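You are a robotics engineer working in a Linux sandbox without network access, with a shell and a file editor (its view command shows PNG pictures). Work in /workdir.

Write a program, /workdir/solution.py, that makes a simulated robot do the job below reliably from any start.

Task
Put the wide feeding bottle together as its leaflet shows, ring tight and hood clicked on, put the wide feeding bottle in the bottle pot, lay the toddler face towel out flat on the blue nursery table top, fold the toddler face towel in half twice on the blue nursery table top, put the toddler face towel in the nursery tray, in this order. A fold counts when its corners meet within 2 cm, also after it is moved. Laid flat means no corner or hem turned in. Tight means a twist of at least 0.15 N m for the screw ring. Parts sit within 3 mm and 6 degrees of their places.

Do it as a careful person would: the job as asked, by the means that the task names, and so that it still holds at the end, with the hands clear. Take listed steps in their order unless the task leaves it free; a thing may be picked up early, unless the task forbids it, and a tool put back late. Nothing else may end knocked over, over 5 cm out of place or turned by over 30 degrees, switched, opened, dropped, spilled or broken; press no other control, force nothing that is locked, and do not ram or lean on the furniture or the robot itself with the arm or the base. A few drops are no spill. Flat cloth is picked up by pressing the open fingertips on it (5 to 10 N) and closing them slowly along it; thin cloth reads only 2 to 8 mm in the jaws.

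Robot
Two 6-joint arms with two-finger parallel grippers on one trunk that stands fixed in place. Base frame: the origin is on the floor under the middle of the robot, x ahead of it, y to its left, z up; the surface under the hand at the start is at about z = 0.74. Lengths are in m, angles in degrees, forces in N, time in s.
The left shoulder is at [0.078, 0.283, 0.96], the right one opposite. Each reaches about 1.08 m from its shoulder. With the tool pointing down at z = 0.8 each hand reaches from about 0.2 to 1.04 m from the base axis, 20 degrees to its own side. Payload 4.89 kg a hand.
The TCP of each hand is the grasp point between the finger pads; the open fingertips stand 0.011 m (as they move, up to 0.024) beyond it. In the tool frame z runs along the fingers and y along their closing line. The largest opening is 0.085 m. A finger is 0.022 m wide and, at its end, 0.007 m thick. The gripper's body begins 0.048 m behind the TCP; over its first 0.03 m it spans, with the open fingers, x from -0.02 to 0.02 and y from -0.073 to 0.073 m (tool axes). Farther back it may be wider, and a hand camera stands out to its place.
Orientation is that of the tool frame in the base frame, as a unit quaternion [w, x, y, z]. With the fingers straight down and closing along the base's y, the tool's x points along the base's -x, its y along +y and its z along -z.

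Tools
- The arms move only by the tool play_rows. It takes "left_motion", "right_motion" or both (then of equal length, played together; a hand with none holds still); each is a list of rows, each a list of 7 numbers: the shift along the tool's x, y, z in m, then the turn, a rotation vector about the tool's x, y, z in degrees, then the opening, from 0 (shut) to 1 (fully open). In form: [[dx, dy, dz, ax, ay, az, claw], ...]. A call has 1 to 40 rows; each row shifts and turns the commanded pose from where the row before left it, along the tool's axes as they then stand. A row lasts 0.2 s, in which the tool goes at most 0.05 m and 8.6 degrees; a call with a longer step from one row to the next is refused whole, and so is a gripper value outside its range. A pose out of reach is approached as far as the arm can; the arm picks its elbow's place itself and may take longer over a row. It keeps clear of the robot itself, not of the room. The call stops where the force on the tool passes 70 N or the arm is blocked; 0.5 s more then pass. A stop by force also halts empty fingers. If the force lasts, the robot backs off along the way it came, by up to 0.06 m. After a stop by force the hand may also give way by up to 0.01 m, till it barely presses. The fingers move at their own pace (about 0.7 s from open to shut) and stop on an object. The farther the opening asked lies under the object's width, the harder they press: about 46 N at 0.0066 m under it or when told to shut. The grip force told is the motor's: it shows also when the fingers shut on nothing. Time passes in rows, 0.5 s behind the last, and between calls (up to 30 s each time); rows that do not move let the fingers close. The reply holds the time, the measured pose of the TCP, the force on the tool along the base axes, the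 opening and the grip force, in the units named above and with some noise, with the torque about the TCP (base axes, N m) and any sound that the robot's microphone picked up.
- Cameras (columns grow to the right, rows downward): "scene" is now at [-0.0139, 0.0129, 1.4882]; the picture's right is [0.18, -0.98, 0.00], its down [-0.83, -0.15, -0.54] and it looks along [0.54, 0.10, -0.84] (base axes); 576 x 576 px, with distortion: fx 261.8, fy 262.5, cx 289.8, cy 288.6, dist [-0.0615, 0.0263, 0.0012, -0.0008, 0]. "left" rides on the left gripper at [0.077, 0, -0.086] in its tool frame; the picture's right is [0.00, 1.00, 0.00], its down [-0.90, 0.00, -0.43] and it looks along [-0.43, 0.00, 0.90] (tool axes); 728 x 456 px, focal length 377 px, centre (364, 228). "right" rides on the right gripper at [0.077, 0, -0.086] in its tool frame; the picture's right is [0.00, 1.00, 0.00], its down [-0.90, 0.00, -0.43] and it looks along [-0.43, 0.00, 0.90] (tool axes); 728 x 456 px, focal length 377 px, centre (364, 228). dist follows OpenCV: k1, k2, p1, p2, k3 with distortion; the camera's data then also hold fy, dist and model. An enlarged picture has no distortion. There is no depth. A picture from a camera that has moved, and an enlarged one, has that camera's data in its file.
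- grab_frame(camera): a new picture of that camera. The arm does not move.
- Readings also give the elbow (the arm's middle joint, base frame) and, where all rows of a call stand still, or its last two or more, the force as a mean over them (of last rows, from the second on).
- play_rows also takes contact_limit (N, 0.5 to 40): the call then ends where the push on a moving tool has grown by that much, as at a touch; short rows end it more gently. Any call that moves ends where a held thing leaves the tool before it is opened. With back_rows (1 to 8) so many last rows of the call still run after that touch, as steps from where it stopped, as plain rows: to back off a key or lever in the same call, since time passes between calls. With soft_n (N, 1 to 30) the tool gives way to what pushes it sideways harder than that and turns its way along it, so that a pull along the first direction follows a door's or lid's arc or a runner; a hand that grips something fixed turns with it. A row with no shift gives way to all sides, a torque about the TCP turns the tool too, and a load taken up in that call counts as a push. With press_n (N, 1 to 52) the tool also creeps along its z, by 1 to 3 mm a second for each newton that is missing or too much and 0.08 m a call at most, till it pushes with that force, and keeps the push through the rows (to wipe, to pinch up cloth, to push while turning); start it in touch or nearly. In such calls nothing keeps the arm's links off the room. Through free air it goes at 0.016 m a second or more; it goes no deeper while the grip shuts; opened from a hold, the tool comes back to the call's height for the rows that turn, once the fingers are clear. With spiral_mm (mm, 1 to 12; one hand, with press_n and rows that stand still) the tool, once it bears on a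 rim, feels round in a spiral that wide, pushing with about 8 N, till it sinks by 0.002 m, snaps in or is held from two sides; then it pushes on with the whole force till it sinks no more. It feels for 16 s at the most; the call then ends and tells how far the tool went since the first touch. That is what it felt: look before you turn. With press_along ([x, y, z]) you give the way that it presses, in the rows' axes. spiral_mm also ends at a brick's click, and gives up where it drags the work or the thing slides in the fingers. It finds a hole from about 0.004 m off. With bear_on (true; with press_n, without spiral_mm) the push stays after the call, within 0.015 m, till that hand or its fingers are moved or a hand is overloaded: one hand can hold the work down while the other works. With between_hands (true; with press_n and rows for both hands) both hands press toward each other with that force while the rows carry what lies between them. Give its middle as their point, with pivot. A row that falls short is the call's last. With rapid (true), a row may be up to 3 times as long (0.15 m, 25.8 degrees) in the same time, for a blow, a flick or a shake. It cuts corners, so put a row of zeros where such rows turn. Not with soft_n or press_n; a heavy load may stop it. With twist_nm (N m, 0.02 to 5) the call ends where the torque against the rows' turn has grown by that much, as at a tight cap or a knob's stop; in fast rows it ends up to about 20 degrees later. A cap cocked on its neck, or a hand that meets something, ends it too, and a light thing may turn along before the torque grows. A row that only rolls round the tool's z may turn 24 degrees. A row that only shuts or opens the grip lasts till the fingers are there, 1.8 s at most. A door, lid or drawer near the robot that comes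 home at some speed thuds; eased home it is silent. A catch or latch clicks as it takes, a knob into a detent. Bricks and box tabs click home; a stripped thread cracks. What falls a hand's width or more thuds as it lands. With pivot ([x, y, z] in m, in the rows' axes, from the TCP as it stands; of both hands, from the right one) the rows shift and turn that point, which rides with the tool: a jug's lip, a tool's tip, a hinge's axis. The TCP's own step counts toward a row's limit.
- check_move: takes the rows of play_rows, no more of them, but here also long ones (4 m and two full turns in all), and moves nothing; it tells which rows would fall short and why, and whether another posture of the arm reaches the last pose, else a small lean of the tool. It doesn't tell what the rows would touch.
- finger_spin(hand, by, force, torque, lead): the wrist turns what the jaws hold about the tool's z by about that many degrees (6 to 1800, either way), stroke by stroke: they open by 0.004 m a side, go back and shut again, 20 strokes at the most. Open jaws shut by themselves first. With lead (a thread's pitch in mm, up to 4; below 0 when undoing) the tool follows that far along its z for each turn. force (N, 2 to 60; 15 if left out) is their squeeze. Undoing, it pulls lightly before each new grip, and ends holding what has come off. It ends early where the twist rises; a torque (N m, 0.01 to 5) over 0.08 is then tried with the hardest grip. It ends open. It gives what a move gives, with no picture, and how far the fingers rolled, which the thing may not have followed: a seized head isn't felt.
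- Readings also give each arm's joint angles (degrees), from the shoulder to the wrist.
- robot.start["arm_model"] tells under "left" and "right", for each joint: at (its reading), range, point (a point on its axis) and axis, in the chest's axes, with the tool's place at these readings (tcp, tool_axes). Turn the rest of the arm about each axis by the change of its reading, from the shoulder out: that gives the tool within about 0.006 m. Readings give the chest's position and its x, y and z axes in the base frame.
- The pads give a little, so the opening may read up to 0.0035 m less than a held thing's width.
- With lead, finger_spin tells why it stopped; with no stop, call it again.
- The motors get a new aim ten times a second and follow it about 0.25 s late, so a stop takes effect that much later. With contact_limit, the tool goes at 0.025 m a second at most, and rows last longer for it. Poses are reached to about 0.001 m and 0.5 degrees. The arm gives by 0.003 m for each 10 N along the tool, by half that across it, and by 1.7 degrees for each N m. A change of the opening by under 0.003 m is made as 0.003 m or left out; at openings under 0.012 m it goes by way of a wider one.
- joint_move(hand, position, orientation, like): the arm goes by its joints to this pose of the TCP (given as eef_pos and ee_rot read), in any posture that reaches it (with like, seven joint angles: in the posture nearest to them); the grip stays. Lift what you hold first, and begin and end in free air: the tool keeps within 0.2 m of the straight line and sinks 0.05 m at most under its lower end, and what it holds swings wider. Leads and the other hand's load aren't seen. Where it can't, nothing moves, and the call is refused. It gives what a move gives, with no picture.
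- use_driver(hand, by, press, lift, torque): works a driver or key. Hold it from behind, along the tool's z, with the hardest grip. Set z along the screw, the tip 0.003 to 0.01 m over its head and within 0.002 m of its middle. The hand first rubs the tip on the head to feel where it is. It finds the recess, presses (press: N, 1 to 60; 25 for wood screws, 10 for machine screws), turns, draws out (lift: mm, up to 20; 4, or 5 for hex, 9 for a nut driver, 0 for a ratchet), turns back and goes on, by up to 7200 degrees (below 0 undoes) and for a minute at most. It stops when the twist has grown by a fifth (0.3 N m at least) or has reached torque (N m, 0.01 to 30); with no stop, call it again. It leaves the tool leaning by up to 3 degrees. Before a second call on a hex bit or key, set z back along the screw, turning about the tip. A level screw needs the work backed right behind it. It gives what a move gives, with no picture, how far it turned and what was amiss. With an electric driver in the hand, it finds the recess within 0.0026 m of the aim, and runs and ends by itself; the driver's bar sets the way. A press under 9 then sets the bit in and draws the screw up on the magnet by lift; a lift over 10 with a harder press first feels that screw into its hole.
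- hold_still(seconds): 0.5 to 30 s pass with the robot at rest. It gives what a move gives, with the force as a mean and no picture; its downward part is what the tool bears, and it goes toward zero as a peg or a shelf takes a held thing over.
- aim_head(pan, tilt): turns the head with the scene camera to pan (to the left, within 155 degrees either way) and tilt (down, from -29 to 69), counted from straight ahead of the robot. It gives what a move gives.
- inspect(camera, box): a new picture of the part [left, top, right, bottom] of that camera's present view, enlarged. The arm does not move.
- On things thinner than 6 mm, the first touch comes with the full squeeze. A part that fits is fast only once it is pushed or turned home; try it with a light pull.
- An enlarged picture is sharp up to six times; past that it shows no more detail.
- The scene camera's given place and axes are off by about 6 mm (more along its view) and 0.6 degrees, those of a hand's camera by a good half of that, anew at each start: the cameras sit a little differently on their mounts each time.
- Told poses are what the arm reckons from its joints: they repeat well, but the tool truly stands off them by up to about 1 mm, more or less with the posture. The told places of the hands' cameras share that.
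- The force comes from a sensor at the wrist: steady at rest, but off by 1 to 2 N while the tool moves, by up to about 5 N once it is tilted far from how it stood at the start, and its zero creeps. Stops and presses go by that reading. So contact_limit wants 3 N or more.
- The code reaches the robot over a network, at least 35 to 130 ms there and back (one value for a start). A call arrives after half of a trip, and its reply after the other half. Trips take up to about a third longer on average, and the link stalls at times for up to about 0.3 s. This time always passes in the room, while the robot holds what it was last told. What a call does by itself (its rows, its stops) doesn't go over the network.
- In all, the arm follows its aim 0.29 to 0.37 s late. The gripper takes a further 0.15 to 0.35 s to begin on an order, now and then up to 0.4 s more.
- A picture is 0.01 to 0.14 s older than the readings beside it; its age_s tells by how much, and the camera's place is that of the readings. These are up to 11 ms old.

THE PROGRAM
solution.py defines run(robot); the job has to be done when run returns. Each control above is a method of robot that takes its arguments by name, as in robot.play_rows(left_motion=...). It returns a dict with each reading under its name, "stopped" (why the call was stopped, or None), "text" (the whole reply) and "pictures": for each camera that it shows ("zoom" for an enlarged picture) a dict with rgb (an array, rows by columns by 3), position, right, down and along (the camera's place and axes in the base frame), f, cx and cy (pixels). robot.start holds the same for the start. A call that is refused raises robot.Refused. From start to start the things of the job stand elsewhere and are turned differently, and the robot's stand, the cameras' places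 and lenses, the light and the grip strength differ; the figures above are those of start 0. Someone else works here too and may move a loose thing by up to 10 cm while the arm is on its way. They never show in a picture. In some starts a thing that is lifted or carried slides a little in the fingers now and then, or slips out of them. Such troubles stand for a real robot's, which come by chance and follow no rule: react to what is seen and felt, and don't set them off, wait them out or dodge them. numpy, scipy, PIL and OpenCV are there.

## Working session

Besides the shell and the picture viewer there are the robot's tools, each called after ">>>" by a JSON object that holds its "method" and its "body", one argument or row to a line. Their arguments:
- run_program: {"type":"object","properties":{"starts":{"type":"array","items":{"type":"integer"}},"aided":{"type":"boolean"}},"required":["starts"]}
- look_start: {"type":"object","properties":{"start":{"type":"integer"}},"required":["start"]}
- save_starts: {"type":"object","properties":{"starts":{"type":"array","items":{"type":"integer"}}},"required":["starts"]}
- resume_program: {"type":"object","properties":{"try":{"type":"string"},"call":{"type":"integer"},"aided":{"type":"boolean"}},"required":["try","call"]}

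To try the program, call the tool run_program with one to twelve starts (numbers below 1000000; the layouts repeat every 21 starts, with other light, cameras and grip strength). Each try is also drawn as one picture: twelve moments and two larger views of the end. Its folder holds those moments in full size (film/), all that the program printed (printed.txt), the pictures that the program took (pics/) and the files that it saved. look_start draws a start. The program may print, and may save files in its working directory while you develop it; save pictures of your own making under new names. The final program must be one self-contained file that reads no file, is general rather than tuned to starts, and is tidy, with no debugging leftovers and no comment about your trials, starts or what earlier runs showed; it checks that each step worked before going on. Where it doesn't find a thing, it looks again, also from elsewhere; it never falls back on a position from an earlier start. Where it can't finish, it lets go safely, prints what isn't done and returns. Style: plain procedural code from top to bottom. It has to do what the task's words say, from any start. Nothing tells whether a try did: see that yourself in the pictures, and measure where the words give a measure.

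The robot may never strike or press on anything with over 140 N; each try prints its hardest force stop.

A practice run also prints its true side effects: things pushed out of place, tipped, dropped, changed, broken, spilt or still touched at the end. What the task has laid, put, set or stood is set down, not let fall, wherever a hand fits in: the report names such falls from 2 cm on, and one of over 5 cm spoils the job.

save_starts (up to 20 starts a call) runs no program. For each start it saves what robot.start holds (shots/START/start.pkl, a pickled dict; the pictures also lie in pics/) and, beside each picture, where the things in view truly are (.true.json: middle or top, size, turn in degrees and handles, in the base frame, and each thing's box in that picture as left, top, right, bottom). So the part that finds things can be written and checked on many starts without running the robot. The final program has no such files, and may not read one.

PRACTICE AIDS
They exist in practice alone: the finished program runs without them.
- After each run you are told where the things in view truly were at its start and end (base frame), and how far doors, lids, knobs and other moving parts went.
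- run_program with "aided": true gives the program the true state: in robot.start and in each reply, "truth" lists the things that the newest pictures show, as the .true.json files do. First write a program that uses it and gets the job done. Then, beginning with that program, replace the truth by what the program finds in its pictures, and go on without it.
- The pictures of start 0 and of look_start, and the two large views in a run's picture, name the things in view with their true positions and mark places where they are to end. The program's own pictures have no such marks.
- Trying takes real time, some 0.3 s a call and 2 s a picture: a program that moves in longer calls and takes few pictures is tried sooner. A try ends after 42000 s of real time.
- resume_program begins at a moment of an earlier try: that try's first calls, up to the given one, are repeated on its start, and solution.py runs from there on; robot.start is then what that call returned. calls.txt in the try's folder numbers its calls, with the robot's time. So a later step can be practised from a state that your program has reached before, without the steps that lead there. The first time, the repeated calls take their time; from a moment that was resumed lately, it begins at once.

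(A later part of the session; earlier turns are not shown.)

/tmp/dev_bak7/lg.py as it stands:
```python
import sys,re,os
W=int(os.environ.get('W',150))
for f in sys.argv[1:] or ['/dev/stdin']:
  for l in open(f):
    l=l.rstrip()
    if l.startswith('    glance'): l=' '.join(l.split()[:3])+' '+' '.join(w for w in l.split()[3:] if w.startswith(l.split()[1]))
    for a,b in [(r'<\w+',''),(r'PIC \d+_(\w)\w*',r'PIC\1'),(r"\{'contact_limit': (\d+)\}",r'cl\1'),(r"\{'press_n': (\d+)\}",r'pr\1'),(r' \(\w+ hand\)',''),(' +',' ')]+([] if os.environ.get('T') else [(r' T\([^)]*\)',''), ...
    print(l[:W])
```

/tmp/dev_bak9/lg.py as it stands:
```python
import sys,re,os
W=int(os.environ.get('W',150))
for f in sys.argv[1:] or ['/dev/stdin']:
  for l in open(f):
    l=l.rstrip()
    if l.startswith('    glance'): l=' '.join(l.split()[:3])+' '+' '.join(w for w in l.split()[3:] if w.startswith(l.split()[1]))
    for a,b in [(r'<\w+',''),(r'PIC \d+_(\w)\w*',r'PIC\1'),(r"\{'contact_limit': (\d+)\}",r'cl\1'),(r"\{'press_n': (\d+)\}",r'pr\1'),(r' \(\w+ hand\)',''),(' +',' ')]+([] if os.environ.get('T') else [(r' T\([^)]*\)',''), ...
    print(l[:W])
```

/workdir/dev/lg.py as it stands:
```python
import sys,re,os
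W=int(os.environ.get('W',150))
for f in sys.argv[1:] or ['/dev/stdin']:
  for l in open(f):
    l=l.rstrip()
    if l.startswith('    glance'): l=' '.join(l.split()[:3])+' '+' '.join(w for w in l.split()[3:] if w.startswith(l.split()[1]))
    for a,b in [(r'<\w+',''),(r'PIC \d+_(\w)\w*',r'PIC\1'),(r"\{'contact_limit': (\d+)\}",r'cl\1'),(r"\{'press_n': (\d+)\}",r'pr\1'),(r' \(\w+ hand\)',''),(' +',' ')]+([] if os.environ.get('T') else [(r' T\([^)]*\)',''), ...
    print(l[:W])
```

```bash
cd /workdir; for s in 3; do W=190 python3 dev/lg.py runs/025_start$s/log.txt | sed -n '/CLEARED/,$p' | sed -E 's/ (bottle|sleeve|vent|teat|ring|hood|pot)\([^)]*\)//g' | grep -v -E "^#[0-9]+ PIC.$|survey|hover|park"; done
```

```text
CLEARED
 look_at_towel area 0.0216 (457,335|1) (466,303|102) (502,292|104) (511,264|105) (571,270|60) (583,284|82) (601,289|30) (624,346|146) (624,382|41) (634,377|23) (642,422|101) (493,428|140) (4
 box_of 194.7,166.7 fill 0.67
 look_at_towel area 0.0194 (438,319|0) (449,287|100) (480,279|113) (488,253|105) (546,260|55) (557,271|81) (596,331|136) (596,366|40) (606,361|26) (615,403|98) (471,409|142) (440,412|94)
#29 68s pinch_middle:1195 L(490.3,340.3,780.1) o65.2 F1.5 cl5
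#30 69s pinch:1135 L(490.3,340.4,780.1) o65.2 F1.4
#31 71s pinch:1139 L(490.4,340,775.8) o65.6 F2.8 pr7
#32 73s pinch:1139 L(490.1,339.6,773.1) o65.6 F5.4 pr7
#33 78s pinch:1144 L(490.7,340.1,778.3) o14.4 F9.2 pr7
#34 79s pinch:1145 L(489.7,340.4,790.7) o14.0 F-0.1
#35 80s take_diagonal:1282 R(449.6,-519.6,1060) o85.2 F0.5
#36 85s take_diagonal:1284 L(579.7,69.5,1430.3) o13.6 F-0.3
#37 88s look:1252 R(475,-64.1,1120.1) o85.2 F-1.2
#38 PICr towel (635,96,1258) (607,39,1158) (673,46,1386) (598,85,1342) open 0.12
 lowest_tip (609,47,1183)
#39 89s look:1252 R(415.3,25.9,1227.7) o85.2 F-1.8
#40 PICr towel (633,99,1258) (603,41,1158) (670,53,1382) (598,85,1342) open 0.12
#41 91s look:1252 R(474.3,-64.1,1227.8) o85.2 F-0.7
#42 PICr towel (635,96,1258) (606,40,1158) (671,50,1383) (598,85,1342) open 0.12
 lowest_tip (609,48,1180)
#43 95s take_lowest_tip:1261 R(609.6,48.7,1179.7) o2.4 F-1
#44 PICs towel (638,97,1257) (628,72,1162) (664,60,1380) (598,87,1342) open 0.11
#46 98s change_hands:1274 L(562.9,-50.6,1203.3) o13.2 F1 R(579.9,-68.6,1429.9) o2.4 F-2.6
#47 100s change_hands:1275 L(475,63.6,1202.4) o85.2 F-1.2
 change_hands length 0.254
#48 102s look:1252 L(475,63.9,1120.4) o85.2 F-0.9
#49 PICl towel (582,-133,1255) (583,-65,1396) (494,48,1147) (625,-32,1045) open 0.16
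 lowest_tip (614,-44,1066)
#50 103s look:1252 L(415.6,-25.2,1110.3) o85.2 F-1.1
#51 PICl towel (544,-83,1251) (583,-65,1396) (506,11,1130) (631,-75,1045) open 0.14
#52 105s look:1252 L(474.8,63.8,1110.6) o85.2 F-1.2
#53 PICl towel (549,-97,1252) (583,-64,1396) (499,23,1135) (619,-45,1043) open 0.15
 lowest_tip (649,-85,1069)
#54 110s take_lowest_tip:1261 L(648.8,-85,1069.3) o2.0 F-1.1
#55 PICs towel (566,-109,1250) (583,-65,1396) (555,-46,1119) (655,-94,1068) open 0.12
 take_diagonal => True
#57 114s draw_taut:1313 L(500.8,226,1169.4) o2.0 F0 R(502,-121.9,1170.7) o2.4 F-0.1
#58 117s draw_taut:1315 L(500.9,271.2,1169.1) o2.0 F0 R(502.1,-166.8,1170.5) o2.4 F0 cl3
 draw_taut 0.438
#59 PICs towel (534,5,1049) (502,-179,1138) (506,113,972) (501,271,1159) open 0.21
 towel_place at (501,52) yaw 0 run 89
#60 124s draw_out:1324 L(569.9,266,819.5) o2.0 F0.5 R(571.1,-163.4,821.4) o2.4 F0
#61 PICs towel (512,5,743) (571,-176,789) (414,104,748) (570,266,809) open 0.44
 hem_shows (414,103|102) 0.003
#62 127s let_go:1152 L(569.5,266.3,925.1) o65.2 F0.2
#65 PICl towel (500,-10,743) (571,-176,789) (413,99,747) (648,219,743) open 0.59
 corner_below d(2,-7) 96
#66 132s pinch:1135 L(437.7,87.1,775.1) o65.2 F0.4
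#67 134s pinch:1139 L(437.5,87.1,762.2) o65.6 F1.2 pr7
#68 136s pinch:1139 L(437.6,87.1,760.2) o66.0 F6.7 pr7
#69 138s pinch:1144 L(462.6,102.2,767.1) o6.4 F11.1 pr7
#70 140s pinch:1145 L(462.4,103.2,778.3) o6.4 F-0.2
#71 PICs towel (499,-8,743) (571,-176,789) (447,122,766) (634,223,743) open 0.55
 pinch_corners => True
#73 143s lay_flat:1356 L(483.2,144.8,1089.1) o6.4 F-0.3 R(534.5,-122.4,1089.4) o2.4 F-0.9
#74 144s draw_taut:1313 L(501.1,188.2,1169.4) o6.4 F-0.3 R(501.1,-83.6,1169.6) o2.4 F-0.9
#75 146s draw_taut:1315 L(500.8,206,1169.4) o6.4 F0.2 R(500.6,-101.8,1169.6) o2.4 F0.3 cl3 row 7: touch
 draw_taut 0.308
#76 PICs towel (486,-116,965) (500,-105,1134) (498,229,1158) (503,217,924) open 0.13
 towel_place at (501,52) yaw 0 run 89
#77 154s draw_out:1324 L(605.1,203.3,779.2) o6.4 F0 R(603.5,-100.4,780.6) o2.4 F2.3
#78 PICs towel (431,-125,743) (591,-104,748) (599,226,770) (381,209,743) open 0.81
#81 157s let_go:1152 L(620,203.8,924.7) o50.4 F0.4 R(618.9,-99.3,924.8) o49.6 F-0.1
#83 PICs towel (430,-125,743) (585,-99,753) (621,224,775) (381,209,743) open 0.85
 look_at_towel area 0.0778 (429,-126|95) (644,-94|84) (644,237|59) (378,209|93)
 box_of 272.8,340 fill 0.84
 corner_below d(5.4,-1.3) 92
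 corner_below d(1.9,2.2) 94
#89 165s pinch:1135 L(397.7,190.2,775.2) o65.6 F0.5 R(437.5,-104,775.5) o64.8 F0.3
#90 167s pinch:1139 L(397.9,190.2,763.8) o65.6 F0.4 R(437.5,-104.2,762.6) o64.8 F0.9 pr7
#91 169s pinch:1139 L(398.8,190,759.7) o66.4 F6.5 R(437.4,-104.2,760.6) o65.6 F7.5 pr7
#92 172s pinch:1144 L(428.5,191.5,767.6) o5.2 F11.6 R(465.3,-95,767.1) o4.4 F7.3 pr7
#93 174s pinch:1145 L(426.6,191.7,777.7) o4.4 F-0.1 R(465.2,-95.6,778.9) o4.4 F0.1
#94 PICs towel (469,-113,756) (583,-98,754) (614,228,775) (425,207,758) open 0.75
 pinch_corners => True
#97 177s lay_flat:1356 L(464.1,187.8,1088.5) o4.4 F-0.9 R(482.2,-87.7,1089.8) o4.4 F-0.8
#98 179s draw_taut:1313 L(500.9,189.5,1168.8) o4.4 F0.2 R(501.1,-85.8,1170.1) o4.4 F-0.6
#99 181s draw_taut:1315 L(500.8,205,1169) o4.4 F0.4 R(500.3,-100.4,1170.4) o4.4 F-0.3 cl3 row 6: touch
 draw_taut 0.305
#100 PICs towel (499,-118,1148) (516,-104,916) (493,230,927) (500,220,1149) open 0.07
 towel_place at (501,52) yaw 0 run 89
#101 188s draw_out:1324 L(604.8,201.9,779.2) o4.4 F0 R(603.6,-99,779.6) o4.0 F-0.6
#102 PICs towel (594,-117,758) (367,-106,745) (380,229,748) (597,218,761) open 0.9
#105 192s let_go:1152 L(619.3,202.5,924.6) o50.0 F-0.1 R(618.5,-98.8,924.5) o50.0 F0.1
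#107 PICs towel (630,-118,749) (367,-106,745) (381,229,748) (645,216,750) open 1.0
 look_at_towel area 0.0923 (365,-107|96) (635,-117|92) (649,221|83) (379,230|91)
 box_of 277.8,342.1 fill 0.97
FLAT
 corner_below d(-4.8,-8.2) 91
 corner_below d(-7.7,1.3) 98
 outermost (645.1,215.4) way(-99.9,3.6)
 outermost (629.3,-119.8) way(-99.9,3.6)
#113 200s pinch:1135 L(632.7,197.8,772.2) o64.8 F0.4 R(617.1,-102.5,772.2) o65.2 F-0.2
#114 202s pinch:1139 L(633.1,197.9,760.9) o65.2 F5.5 R(617.4,-102.4,760.2) o65.6 F6.3 pr7
#115 204s pinch:1144 L(604,198.9,767.5) o4.4 F7.9 R(588.3,-100.7,767.2) o5.6 F9.4 pr7
#116 206s pinch:1145 L(602.7,198.8,779.5) o4.4 F-0.1 R(587.8,-100.8,778.4) o5.6 F-0.1
#117 PICs towel (589,-113,764) (379,-109,745) (389,227,748) (603,216,771) open 0.88
#120 209s follow:1426 L(496.3,200.3,831.1) o4.4 F0.6 R(481.7,-105.3,830.2) o5.6 F-0.4
#121 PICl towel (483,-118,816) (373,-109,745) (390,227,748) (497,218,822) open 0.57
 corner_below d(8.1,-8) 95
 corner_below d(7.1,1.1) 95
 outermost (384.9,223.5) way(-99.9,3.6)
 outermost (372.1,-110) way(-99.9,3.6)
#123 211s follow:1426 L(444.4,194.5,778.4) o4.4 F2.2 R(431.3,-110.2,779.4) o5.6 F1.2
#124 PICl towel (433,-123,765) (369,-110,745) (391,226,747) (445,212,770) open 0.52
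 fold_gauge l front,back,side 55,84,25 d 139
 fold_gauge r front,back,side 62,63,3 d 124
#126 213s fold_lengthwise:1475 L(436.6,194.7,783.2) o4.0 F0.8 R(423.4,-110.1,783.5) o5.6 F0.2
#127 PICs towel (430,-123,772) (370,-110,745) (392,225,748) (441,212,775) open 0.52
#130 216s let_go:1152 L(417,195.8,924.8) o75.2 F0 R(404.1,-109,924.7) o74.8 F-0.1
 fold_lengthwise => False
#132 PICs towel (377,-120,750) (369,-110,745) (391,224,747) (396,209,753) open 0.52
END wall 1865
```

```bash
cd /workdir; ls; ls dev; wc -l dev/s*.py
```

```text
__pycache__
dev
pics
runs
shots
solution.py
start0
summ.py
b.sh
cls.py
cr.py
cr2.py
data.py
dbg.py
e1.py
e2.py
e3.py
e4.py
fl.py
ids.py
kin.py
lay.py
lg.py
lib0.py
mk.sh
mock.py
old_s5c.py
r4.py
rs.py
s1_head.py
s2_vision.py
s3_move.py
s4_bottle.py
s5a_cloth.py
s5b_towel.py
s5c_fold.py
s9_run.py
sheet.py
slide.py
tseq.sh
tsheet.sh
tv.py
x1.py
x2.py
x3.py
x4.py
x5.py
x6.py
   77 dev/s1_head.py
  183 dev/s2_vision.py
  240 dev/s3_move.py
  471 dev/s4_bottle.py
  108 dev/s5a_cloth.py
  314 dev/s5b_towel.py
  158 dev/s5c_fold.py
   37 dev/s9_run.py
   13 dev/sheet.py
    9 dev/slide.py
 1610 total
```

```bash
cd /workdir; for S in 0 13; do echo "=== $S"; W=190 python3 dev/lg.py runs/025_start$S/log.txt | sed -E 's/ (bottle|sleeve|vent|teat|ring|hood|pot)\([^)]*\)//g' | grep -v -E "^#[0-9]+ PIC.$|survey|hover|park" | tail -120; done
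```

```text
=== 0
#47 PICr towel (680,-18,1358) (618,-13,1297) (634,17,1451) (625,134,1290) open 0.17
#48 108s look:1252 R(473.6,-63.4,1119.4) o85.2 F0.5
#49 PICr towel (678,-20,1358) (615,-14,1297) (634,17,1451) (623,131,1288) open 0.17
 lowest_tip (579,71,1261)
#50 110s look:1252 R(414.4,26.4,1305.4) o85.2 F1
#51 PICr towel (679,-17,1357) (617,-12,1297) (634,17,1451) (623,136,1290) open 0.17
#52 112s look:1252 R(474.1,-63.2,1305.2) o85.2 F0
#53 PICr towel (680,-20,1359) (616,-14,1297) (634,17,1451) (624,133,1289) open 0.17
 lowest_tip (520,-0,1297)
#54 116s take_lowest_tip:1261 R(519.1,1.3,1296) o0.0 F0.9
#55 118s take_lowest_tip:1265 R(445.2,-93.8,1296.5) o85.2 F0.3
#56 PICs towel (676,-20,1356) (614,-14,1297) (634,17,1451) (624,130,1288) open 0.17
#57 PICr towel (682,-18,1359) (619,-12,1297) (634,17,1451) (626,135,1290) open 0.17
#58 120s look:1252 R(473.5,-63.9,1119.2) o85.2 F1
#59 PICr towel (677,-20,1357) (615,-14,1297) (634,17,1451) (623,131,1288) open 0.17
 lowest_tip (579,71,1261)
#60 122s look:1252 R(414.7,26.2,1305.5) o85.2 F1.2
#61 PICr towel (678,-21,1359) (615,-14,1297) (633,17,1451) (626,129,1288) open 0.17
#62 124s look:1252 R(474.7,-63.5,1305.6) o85.2 F0.8
#63 PICr towel (680,-20,1359) (616,-13,1297) (634,17,1451) (625,133,1289) open 0.17
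 lowest_tip (520,-1,1297)
#64 127s take_lowest_tip:1261 R(518.7,0.1,1296.5) o0.0 F0.2
#65 130s take_lowest_tip:1265 R(444.8,-94.6,1296.9) o84.8 F1
#66 PICs towel (677,-21,1357) (614,-14,1297) (633,16,1451) (623,131,1288) open 0.17
#67 PICr towel (680,-19,1358) (618,-13,1297) (634,17,1451) (626,133,1290) open 0.17
#68 132s look:1252 R(473.7,-63.6,1119.3) o84.8 F0.8
#69 PICr towel (676,-21,1357) (614,-15,1297) (634,16,1451) (624,130,1288) open 0.17
 lowest_tip (578,71,1264)
#70 134s look:1252 R(414.7,26.1,1308.8) o84.8 F0.4
#71 PICr towel (678,-21,1359) (615,-14,1297) (633,17,1451) (626,129,1288) open 0.17
#72 136s look:1252 R(474.5,-63.4,1308.8) o84.8 F0.6
#73 PICr towel (680,-21,1359) (616,-13,1297) (634,16,1451) (624,133,1289) open 0.17
 lowest_tip (518,-1,1297)
#74 139s take_lowest_tip:1261 R(516.6,-0.3,1296.2) o0.0 F0.2
#75 142s take_lowest_tip:1265 R(442.9,-95.3,1296.4) o85.2 F0.8
#76 PICs towel (675,-21,1356) (613,-14,1297) (633,16,1451) (623,130,1287) open 0.17
#77 PICr towel (681,-19,1358) (619,-12,1297) (634,16,1451) (626,134,1290) open 0.17
#78 144s look:1252 R(473.9,-63.3,1119.6) o85.2 F0.7
#79 PICr towel (676,-20,1356) (614,-15,1297) (634,17,1451) (624,130,1287) open 0.17
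 lowest_tip (579,71,1261)
#80 146s look:1252 R(414.7,26.2,1306.1) o85.2 F0.4
#81 PICr towel (677,-19,1357) (615,-13,1297) (634,17,1451) (626,130,1288) open 0.17
#82 148s look:1252 R(475.3,-64.3,1306.2) o85.2 F0.6
#83 PICr towel (678,-20,1358) (615,-13,1297) (634,17,1451) (624,132,1289) open 0.17
 lowest_tip (521,-0,1297)
#84 152s take_lowest_tip:1261 R(521,0.3,1297.2) o0.0 F1.1
#85 154s take_lowest_tip:1265 R(447,-94.2,1297.3) o85.2 F0.7
#86 PICs towel (675,-20,1356) (614,-14,1297) (633,16,1451) (623,130,1288) open 0.17
#87 PICr towel (679,-19,1358) (618,-12,1297) (634,17,1451) (625,134,1290) open 0.17
#88 156s look:1252 R(475.1,-63.5,1120) o85.2 F0.9
#89 PICr towel (676,-20,1356) (614,-14,1297) (634,16,1451) (623,131,1288) open 0.17
 lowest_tip (579,71,1261)
#90 158s look:1252 R(415.8,26.4,1306.1) o85.2 F0.8
#91 PICr towel (677,-21,1358) (615,-14,1297) (633,17,1451) (627,128,1288) open 0.17
#92 160s look:1252 R(474.8,-64.3,1305.2) o85.2 F0.7
#93 PICr towel (679,-21,1358) (616,-13,1297) (633,16,1451) (623,133,1289) open 0.17
 lowest_tip (520,-1,1297)
#94 164s take_lowest_tip:1261 R(519.8,-0.7,1296.6) o0.0 F0.5
#95 166s take_lowest_tip:1265 R(445.8,-94.6,1296.9) o85.2 F-0.3
#96 PICs towel (675,-20,1355) (614,-14,1297) (633,16,1451) (623,130,1287) open 0.17
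#97 PICr towel (681,-18,1359) (619,-11,1296) (634,17,1452) (625,135,1290) open 0.17
#98 168s look:1252 R(474.8,-63.9,1119.7) o85.2 F1.2
#99 PICr towel (675,-20,1356) (614,-14,1297) (634,17,1451) (623,131,1287) open 0.17
 lowest_tip (579,71,1261)
#100 170s look:1252 R(416.3,26.1,1305.5) o85.2 F-0.1
#101 PICr towel (677,-20,1358) (615,-13,1297) (633,17,1452) (626,130,1288) open 0.17
#102 172s look:1252 R(475.2,-63.9,1305.7) o85.2 F0.5
#103 PICr towel (677,-20,1357) (615,-13,1297) (634,17,1451) (624,132,1289) open 0.17
 lowest_tip (520,0,1297)
#104 176s take_lowest_tip:1261 R(520.3,0.3,1296.6) o0.0 F0.4
#105 178s take_lowest_tip:1265 R(446.4,-94.5,1296.1) o85.2 F-0.6
#106 PICs towel (674,-20,1355) (614,-14,1297) (633,16,1451) (623,130,1287) open 0.17
#107 PICr towel (680,-18,1358) (619,-11,1296) (634,17,1452) (625,135,1290) open 0.17
#108 181s take_diagonal:1295 R(479.2,-319.8,1119.4) o85.2 F0.9
#110 187s take_diagonal:1297 L(518.7,147.5,819.9) o9.6 F0.4
#111 190s let_go:1152 L(519,147.6,925) o65.6 F0.5
 take_diagonal => False
#113 PICs towel (615,55,743) (527,98,742) (550,84,790) (548,252,744) open 0.26
 look_at_towel area 0.0217 (468,127|134) (613,56|88) (576,252|87)
 box_of 153.5,198.6 fill 0.71
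#118 200s pinch_middle:1195 L(537.6,152.2,780.3) o65.6 F2.5 cl5
#119 202s pinch:1135 L(537.5,152.2,780.2) o65.6 F2.5
#120 204s pinch:1139 L(537.3,152,777.1) o65.6 F4.1 pr7
#121 209s pinch:1144 L(537.6,152.2,780.7) o12.0 F7.5 pr7
#122 210s pinch:1145 L(537.2,151.9,793.4) o11.6 F0
#123 212s take_diagonal:1282 R(448,-519.5,1059.4) o85.2 F-0.5
#124 216s take_diagonal:1284 L(578.4,69.4,1430.3) o11.2 F0.4
Traceback (most recent call last):
 File "solution.py", line 1675, in run
 try: (globals().get('experiment') or _run)(_Spy(robot))
 ~~~~~~~~~~~~~~~~~~~~~~~~~~~~~~~~~~~~~^^^^^^^^^^^^^
 File "solution.py", line 1701, in experiment
 tips=spread_towel(robot,False); log('FLAT')
 File "solution.py", line 1389, in spread_towel
 if len(holders()) == 1 and take_diagonal(robot):
 ~~~~~~~~~~~~~^^^^^^^
 File "solution.py", line 1636, in wrapped
 r=inner(*a,**k); t=fmt(r,*a,**k)
 File "solution.py", line 1289, in take_diagonal
 if take_lowest_tip(robot, holder, taker):
 ~~~~~~~~~~~~~~~^^^^^^^^^^^^^^^^^^^^^^
 File "solution.py", line 1670, in take_lowest_tip
 r=t0(robot,h,t); shot(robot,box=[170,0,430,260]); hand_picture(robot,t); return r
 File "solution.py", line 1255, in take_lowest_tip
 tip = lowest_tip([look(1.12, 52)], line + np.outer(np.arange(-0.12, 0.12, 0.002), heading(90 - 52 * SIDE[taker])))
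 ~~~~^^^^^^^^^^
 File "solution.py", line 1252, in look
 go(robot, taker, end, to(), rapid=True)
 ~~^^^^^^^^^^^^^^^^^^^^^^^^^^^^^^^^^^^^^
 File "solution.py", line 355, in go
 return play(robot, [{hand: end} for end in ends], **options)
 File "solution.py", line 346, in play
 READING.update(robot.play_rows(**rows, **options))
 ~~~~~~~~~~~~~~~^^^^^^^^^^^^^^^^^^^
 File "solution.py", line 1611, in call
 if _tm.time()-_T0>CAP: raise RuntimeError('wall cap')
 ^^^^^^^^^^^^^^^^^^^^^^^^^^^^^^
RuntimeError: wall cap

END wall 1963
=== 13
#2 PICs towel (560,504,776) (570,432,748) (554,455,770) (408,574,747)
#4 12s clear_parts:1686 R(409.1,-398,909.8) o80.5 F0.1
#5 19s clear_parts:1686 R(474.2,-397.7,910.3) o80.5 F-1.1
#6 26s clear_parts:1686 R(538.7,-397.1,910.1) o80.5 F-0.7
#7 33s clear_parts:1686 R(604.1,-397.1,910.1) o80.8 F-0.7
#8 40s clear_parts:1686 R(669.4,-397.7,910.1) o80.5 F-0.3
#11 45s travel:386 L(592.6,305.1,944.2) o74.3 F0.4
glance bottle True
#13 46s close_on:607 L(589.1,302.4,873.8) o74.3 F0.7
#14 48s close_on:608 L(589.5,302.6,854.3) o74.3 F0.4 cl6
 find_near bottle 0.63 d(-0.5,-0.5)
#16 50s close_on:620 L(589.5,302.6,853.9) o35.6 F0.3
#17 52s carry:570 L(523.3,240.6,934.2) o0.0 F0.2 row 7: the held thing left the tool
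#18 54s lose:554 L(523.3,240.4,934.2) o60.5 F0.2
#22 59s travel:386 L(587.4,-0.5,990.1) o85.1 F-0.5
glance bottle False 
#24 61s travel:386 L(367.9,-0.3,990.9) o85.1 F0.3
glance bottle False 
#26 63s travel:386 L(537.9,249.6,990.2) o85.1 F-0.5
glance bottle False 
#28 64s travel:386 L(367.6,249.6,990) o85.1 F-0.6
glance bottle False 
#31 69s travel:386 R(369.1,-279.8,991.2) o85.1 F-0.4
glance bottle False 
#33 71s travel:386 R(588.5,-279.7,990.8) o85.1 F-0.1
glance bottle False 
Traceback (most recent call last):
 File "solution.py", line 1675, in run
 try: (globals().get('experiment') or _run)(_Spy(robot))
 ~~~~~~~~~~~~~~~~~~~~~~~~~~~~~~~~~~~~~^^^^^^^^^^^^^
 File "solution.py", line 1699, in experiment
 clear_parts(robot); log('CLEARED')
 ~~~~~~~~~~~^^^^^^^
 File "solution.py", line 1690, in clear_parts
 set_down(robot,h); close_on(robot,'bottle',False)
 ~~~~~~~~^^^^^^^^^^^^^^^^^^^^^^
 File "solution.py", line 596, in close_on
 search(robot, name)
 ~~~~~~^^^^^^^^^^^^^
 File "solution.py", line 498, in search
 raise GiveUp(f'the {name} is not to be seen')
>.GiveUp: the bottle is not to be seen

END wall 226
```

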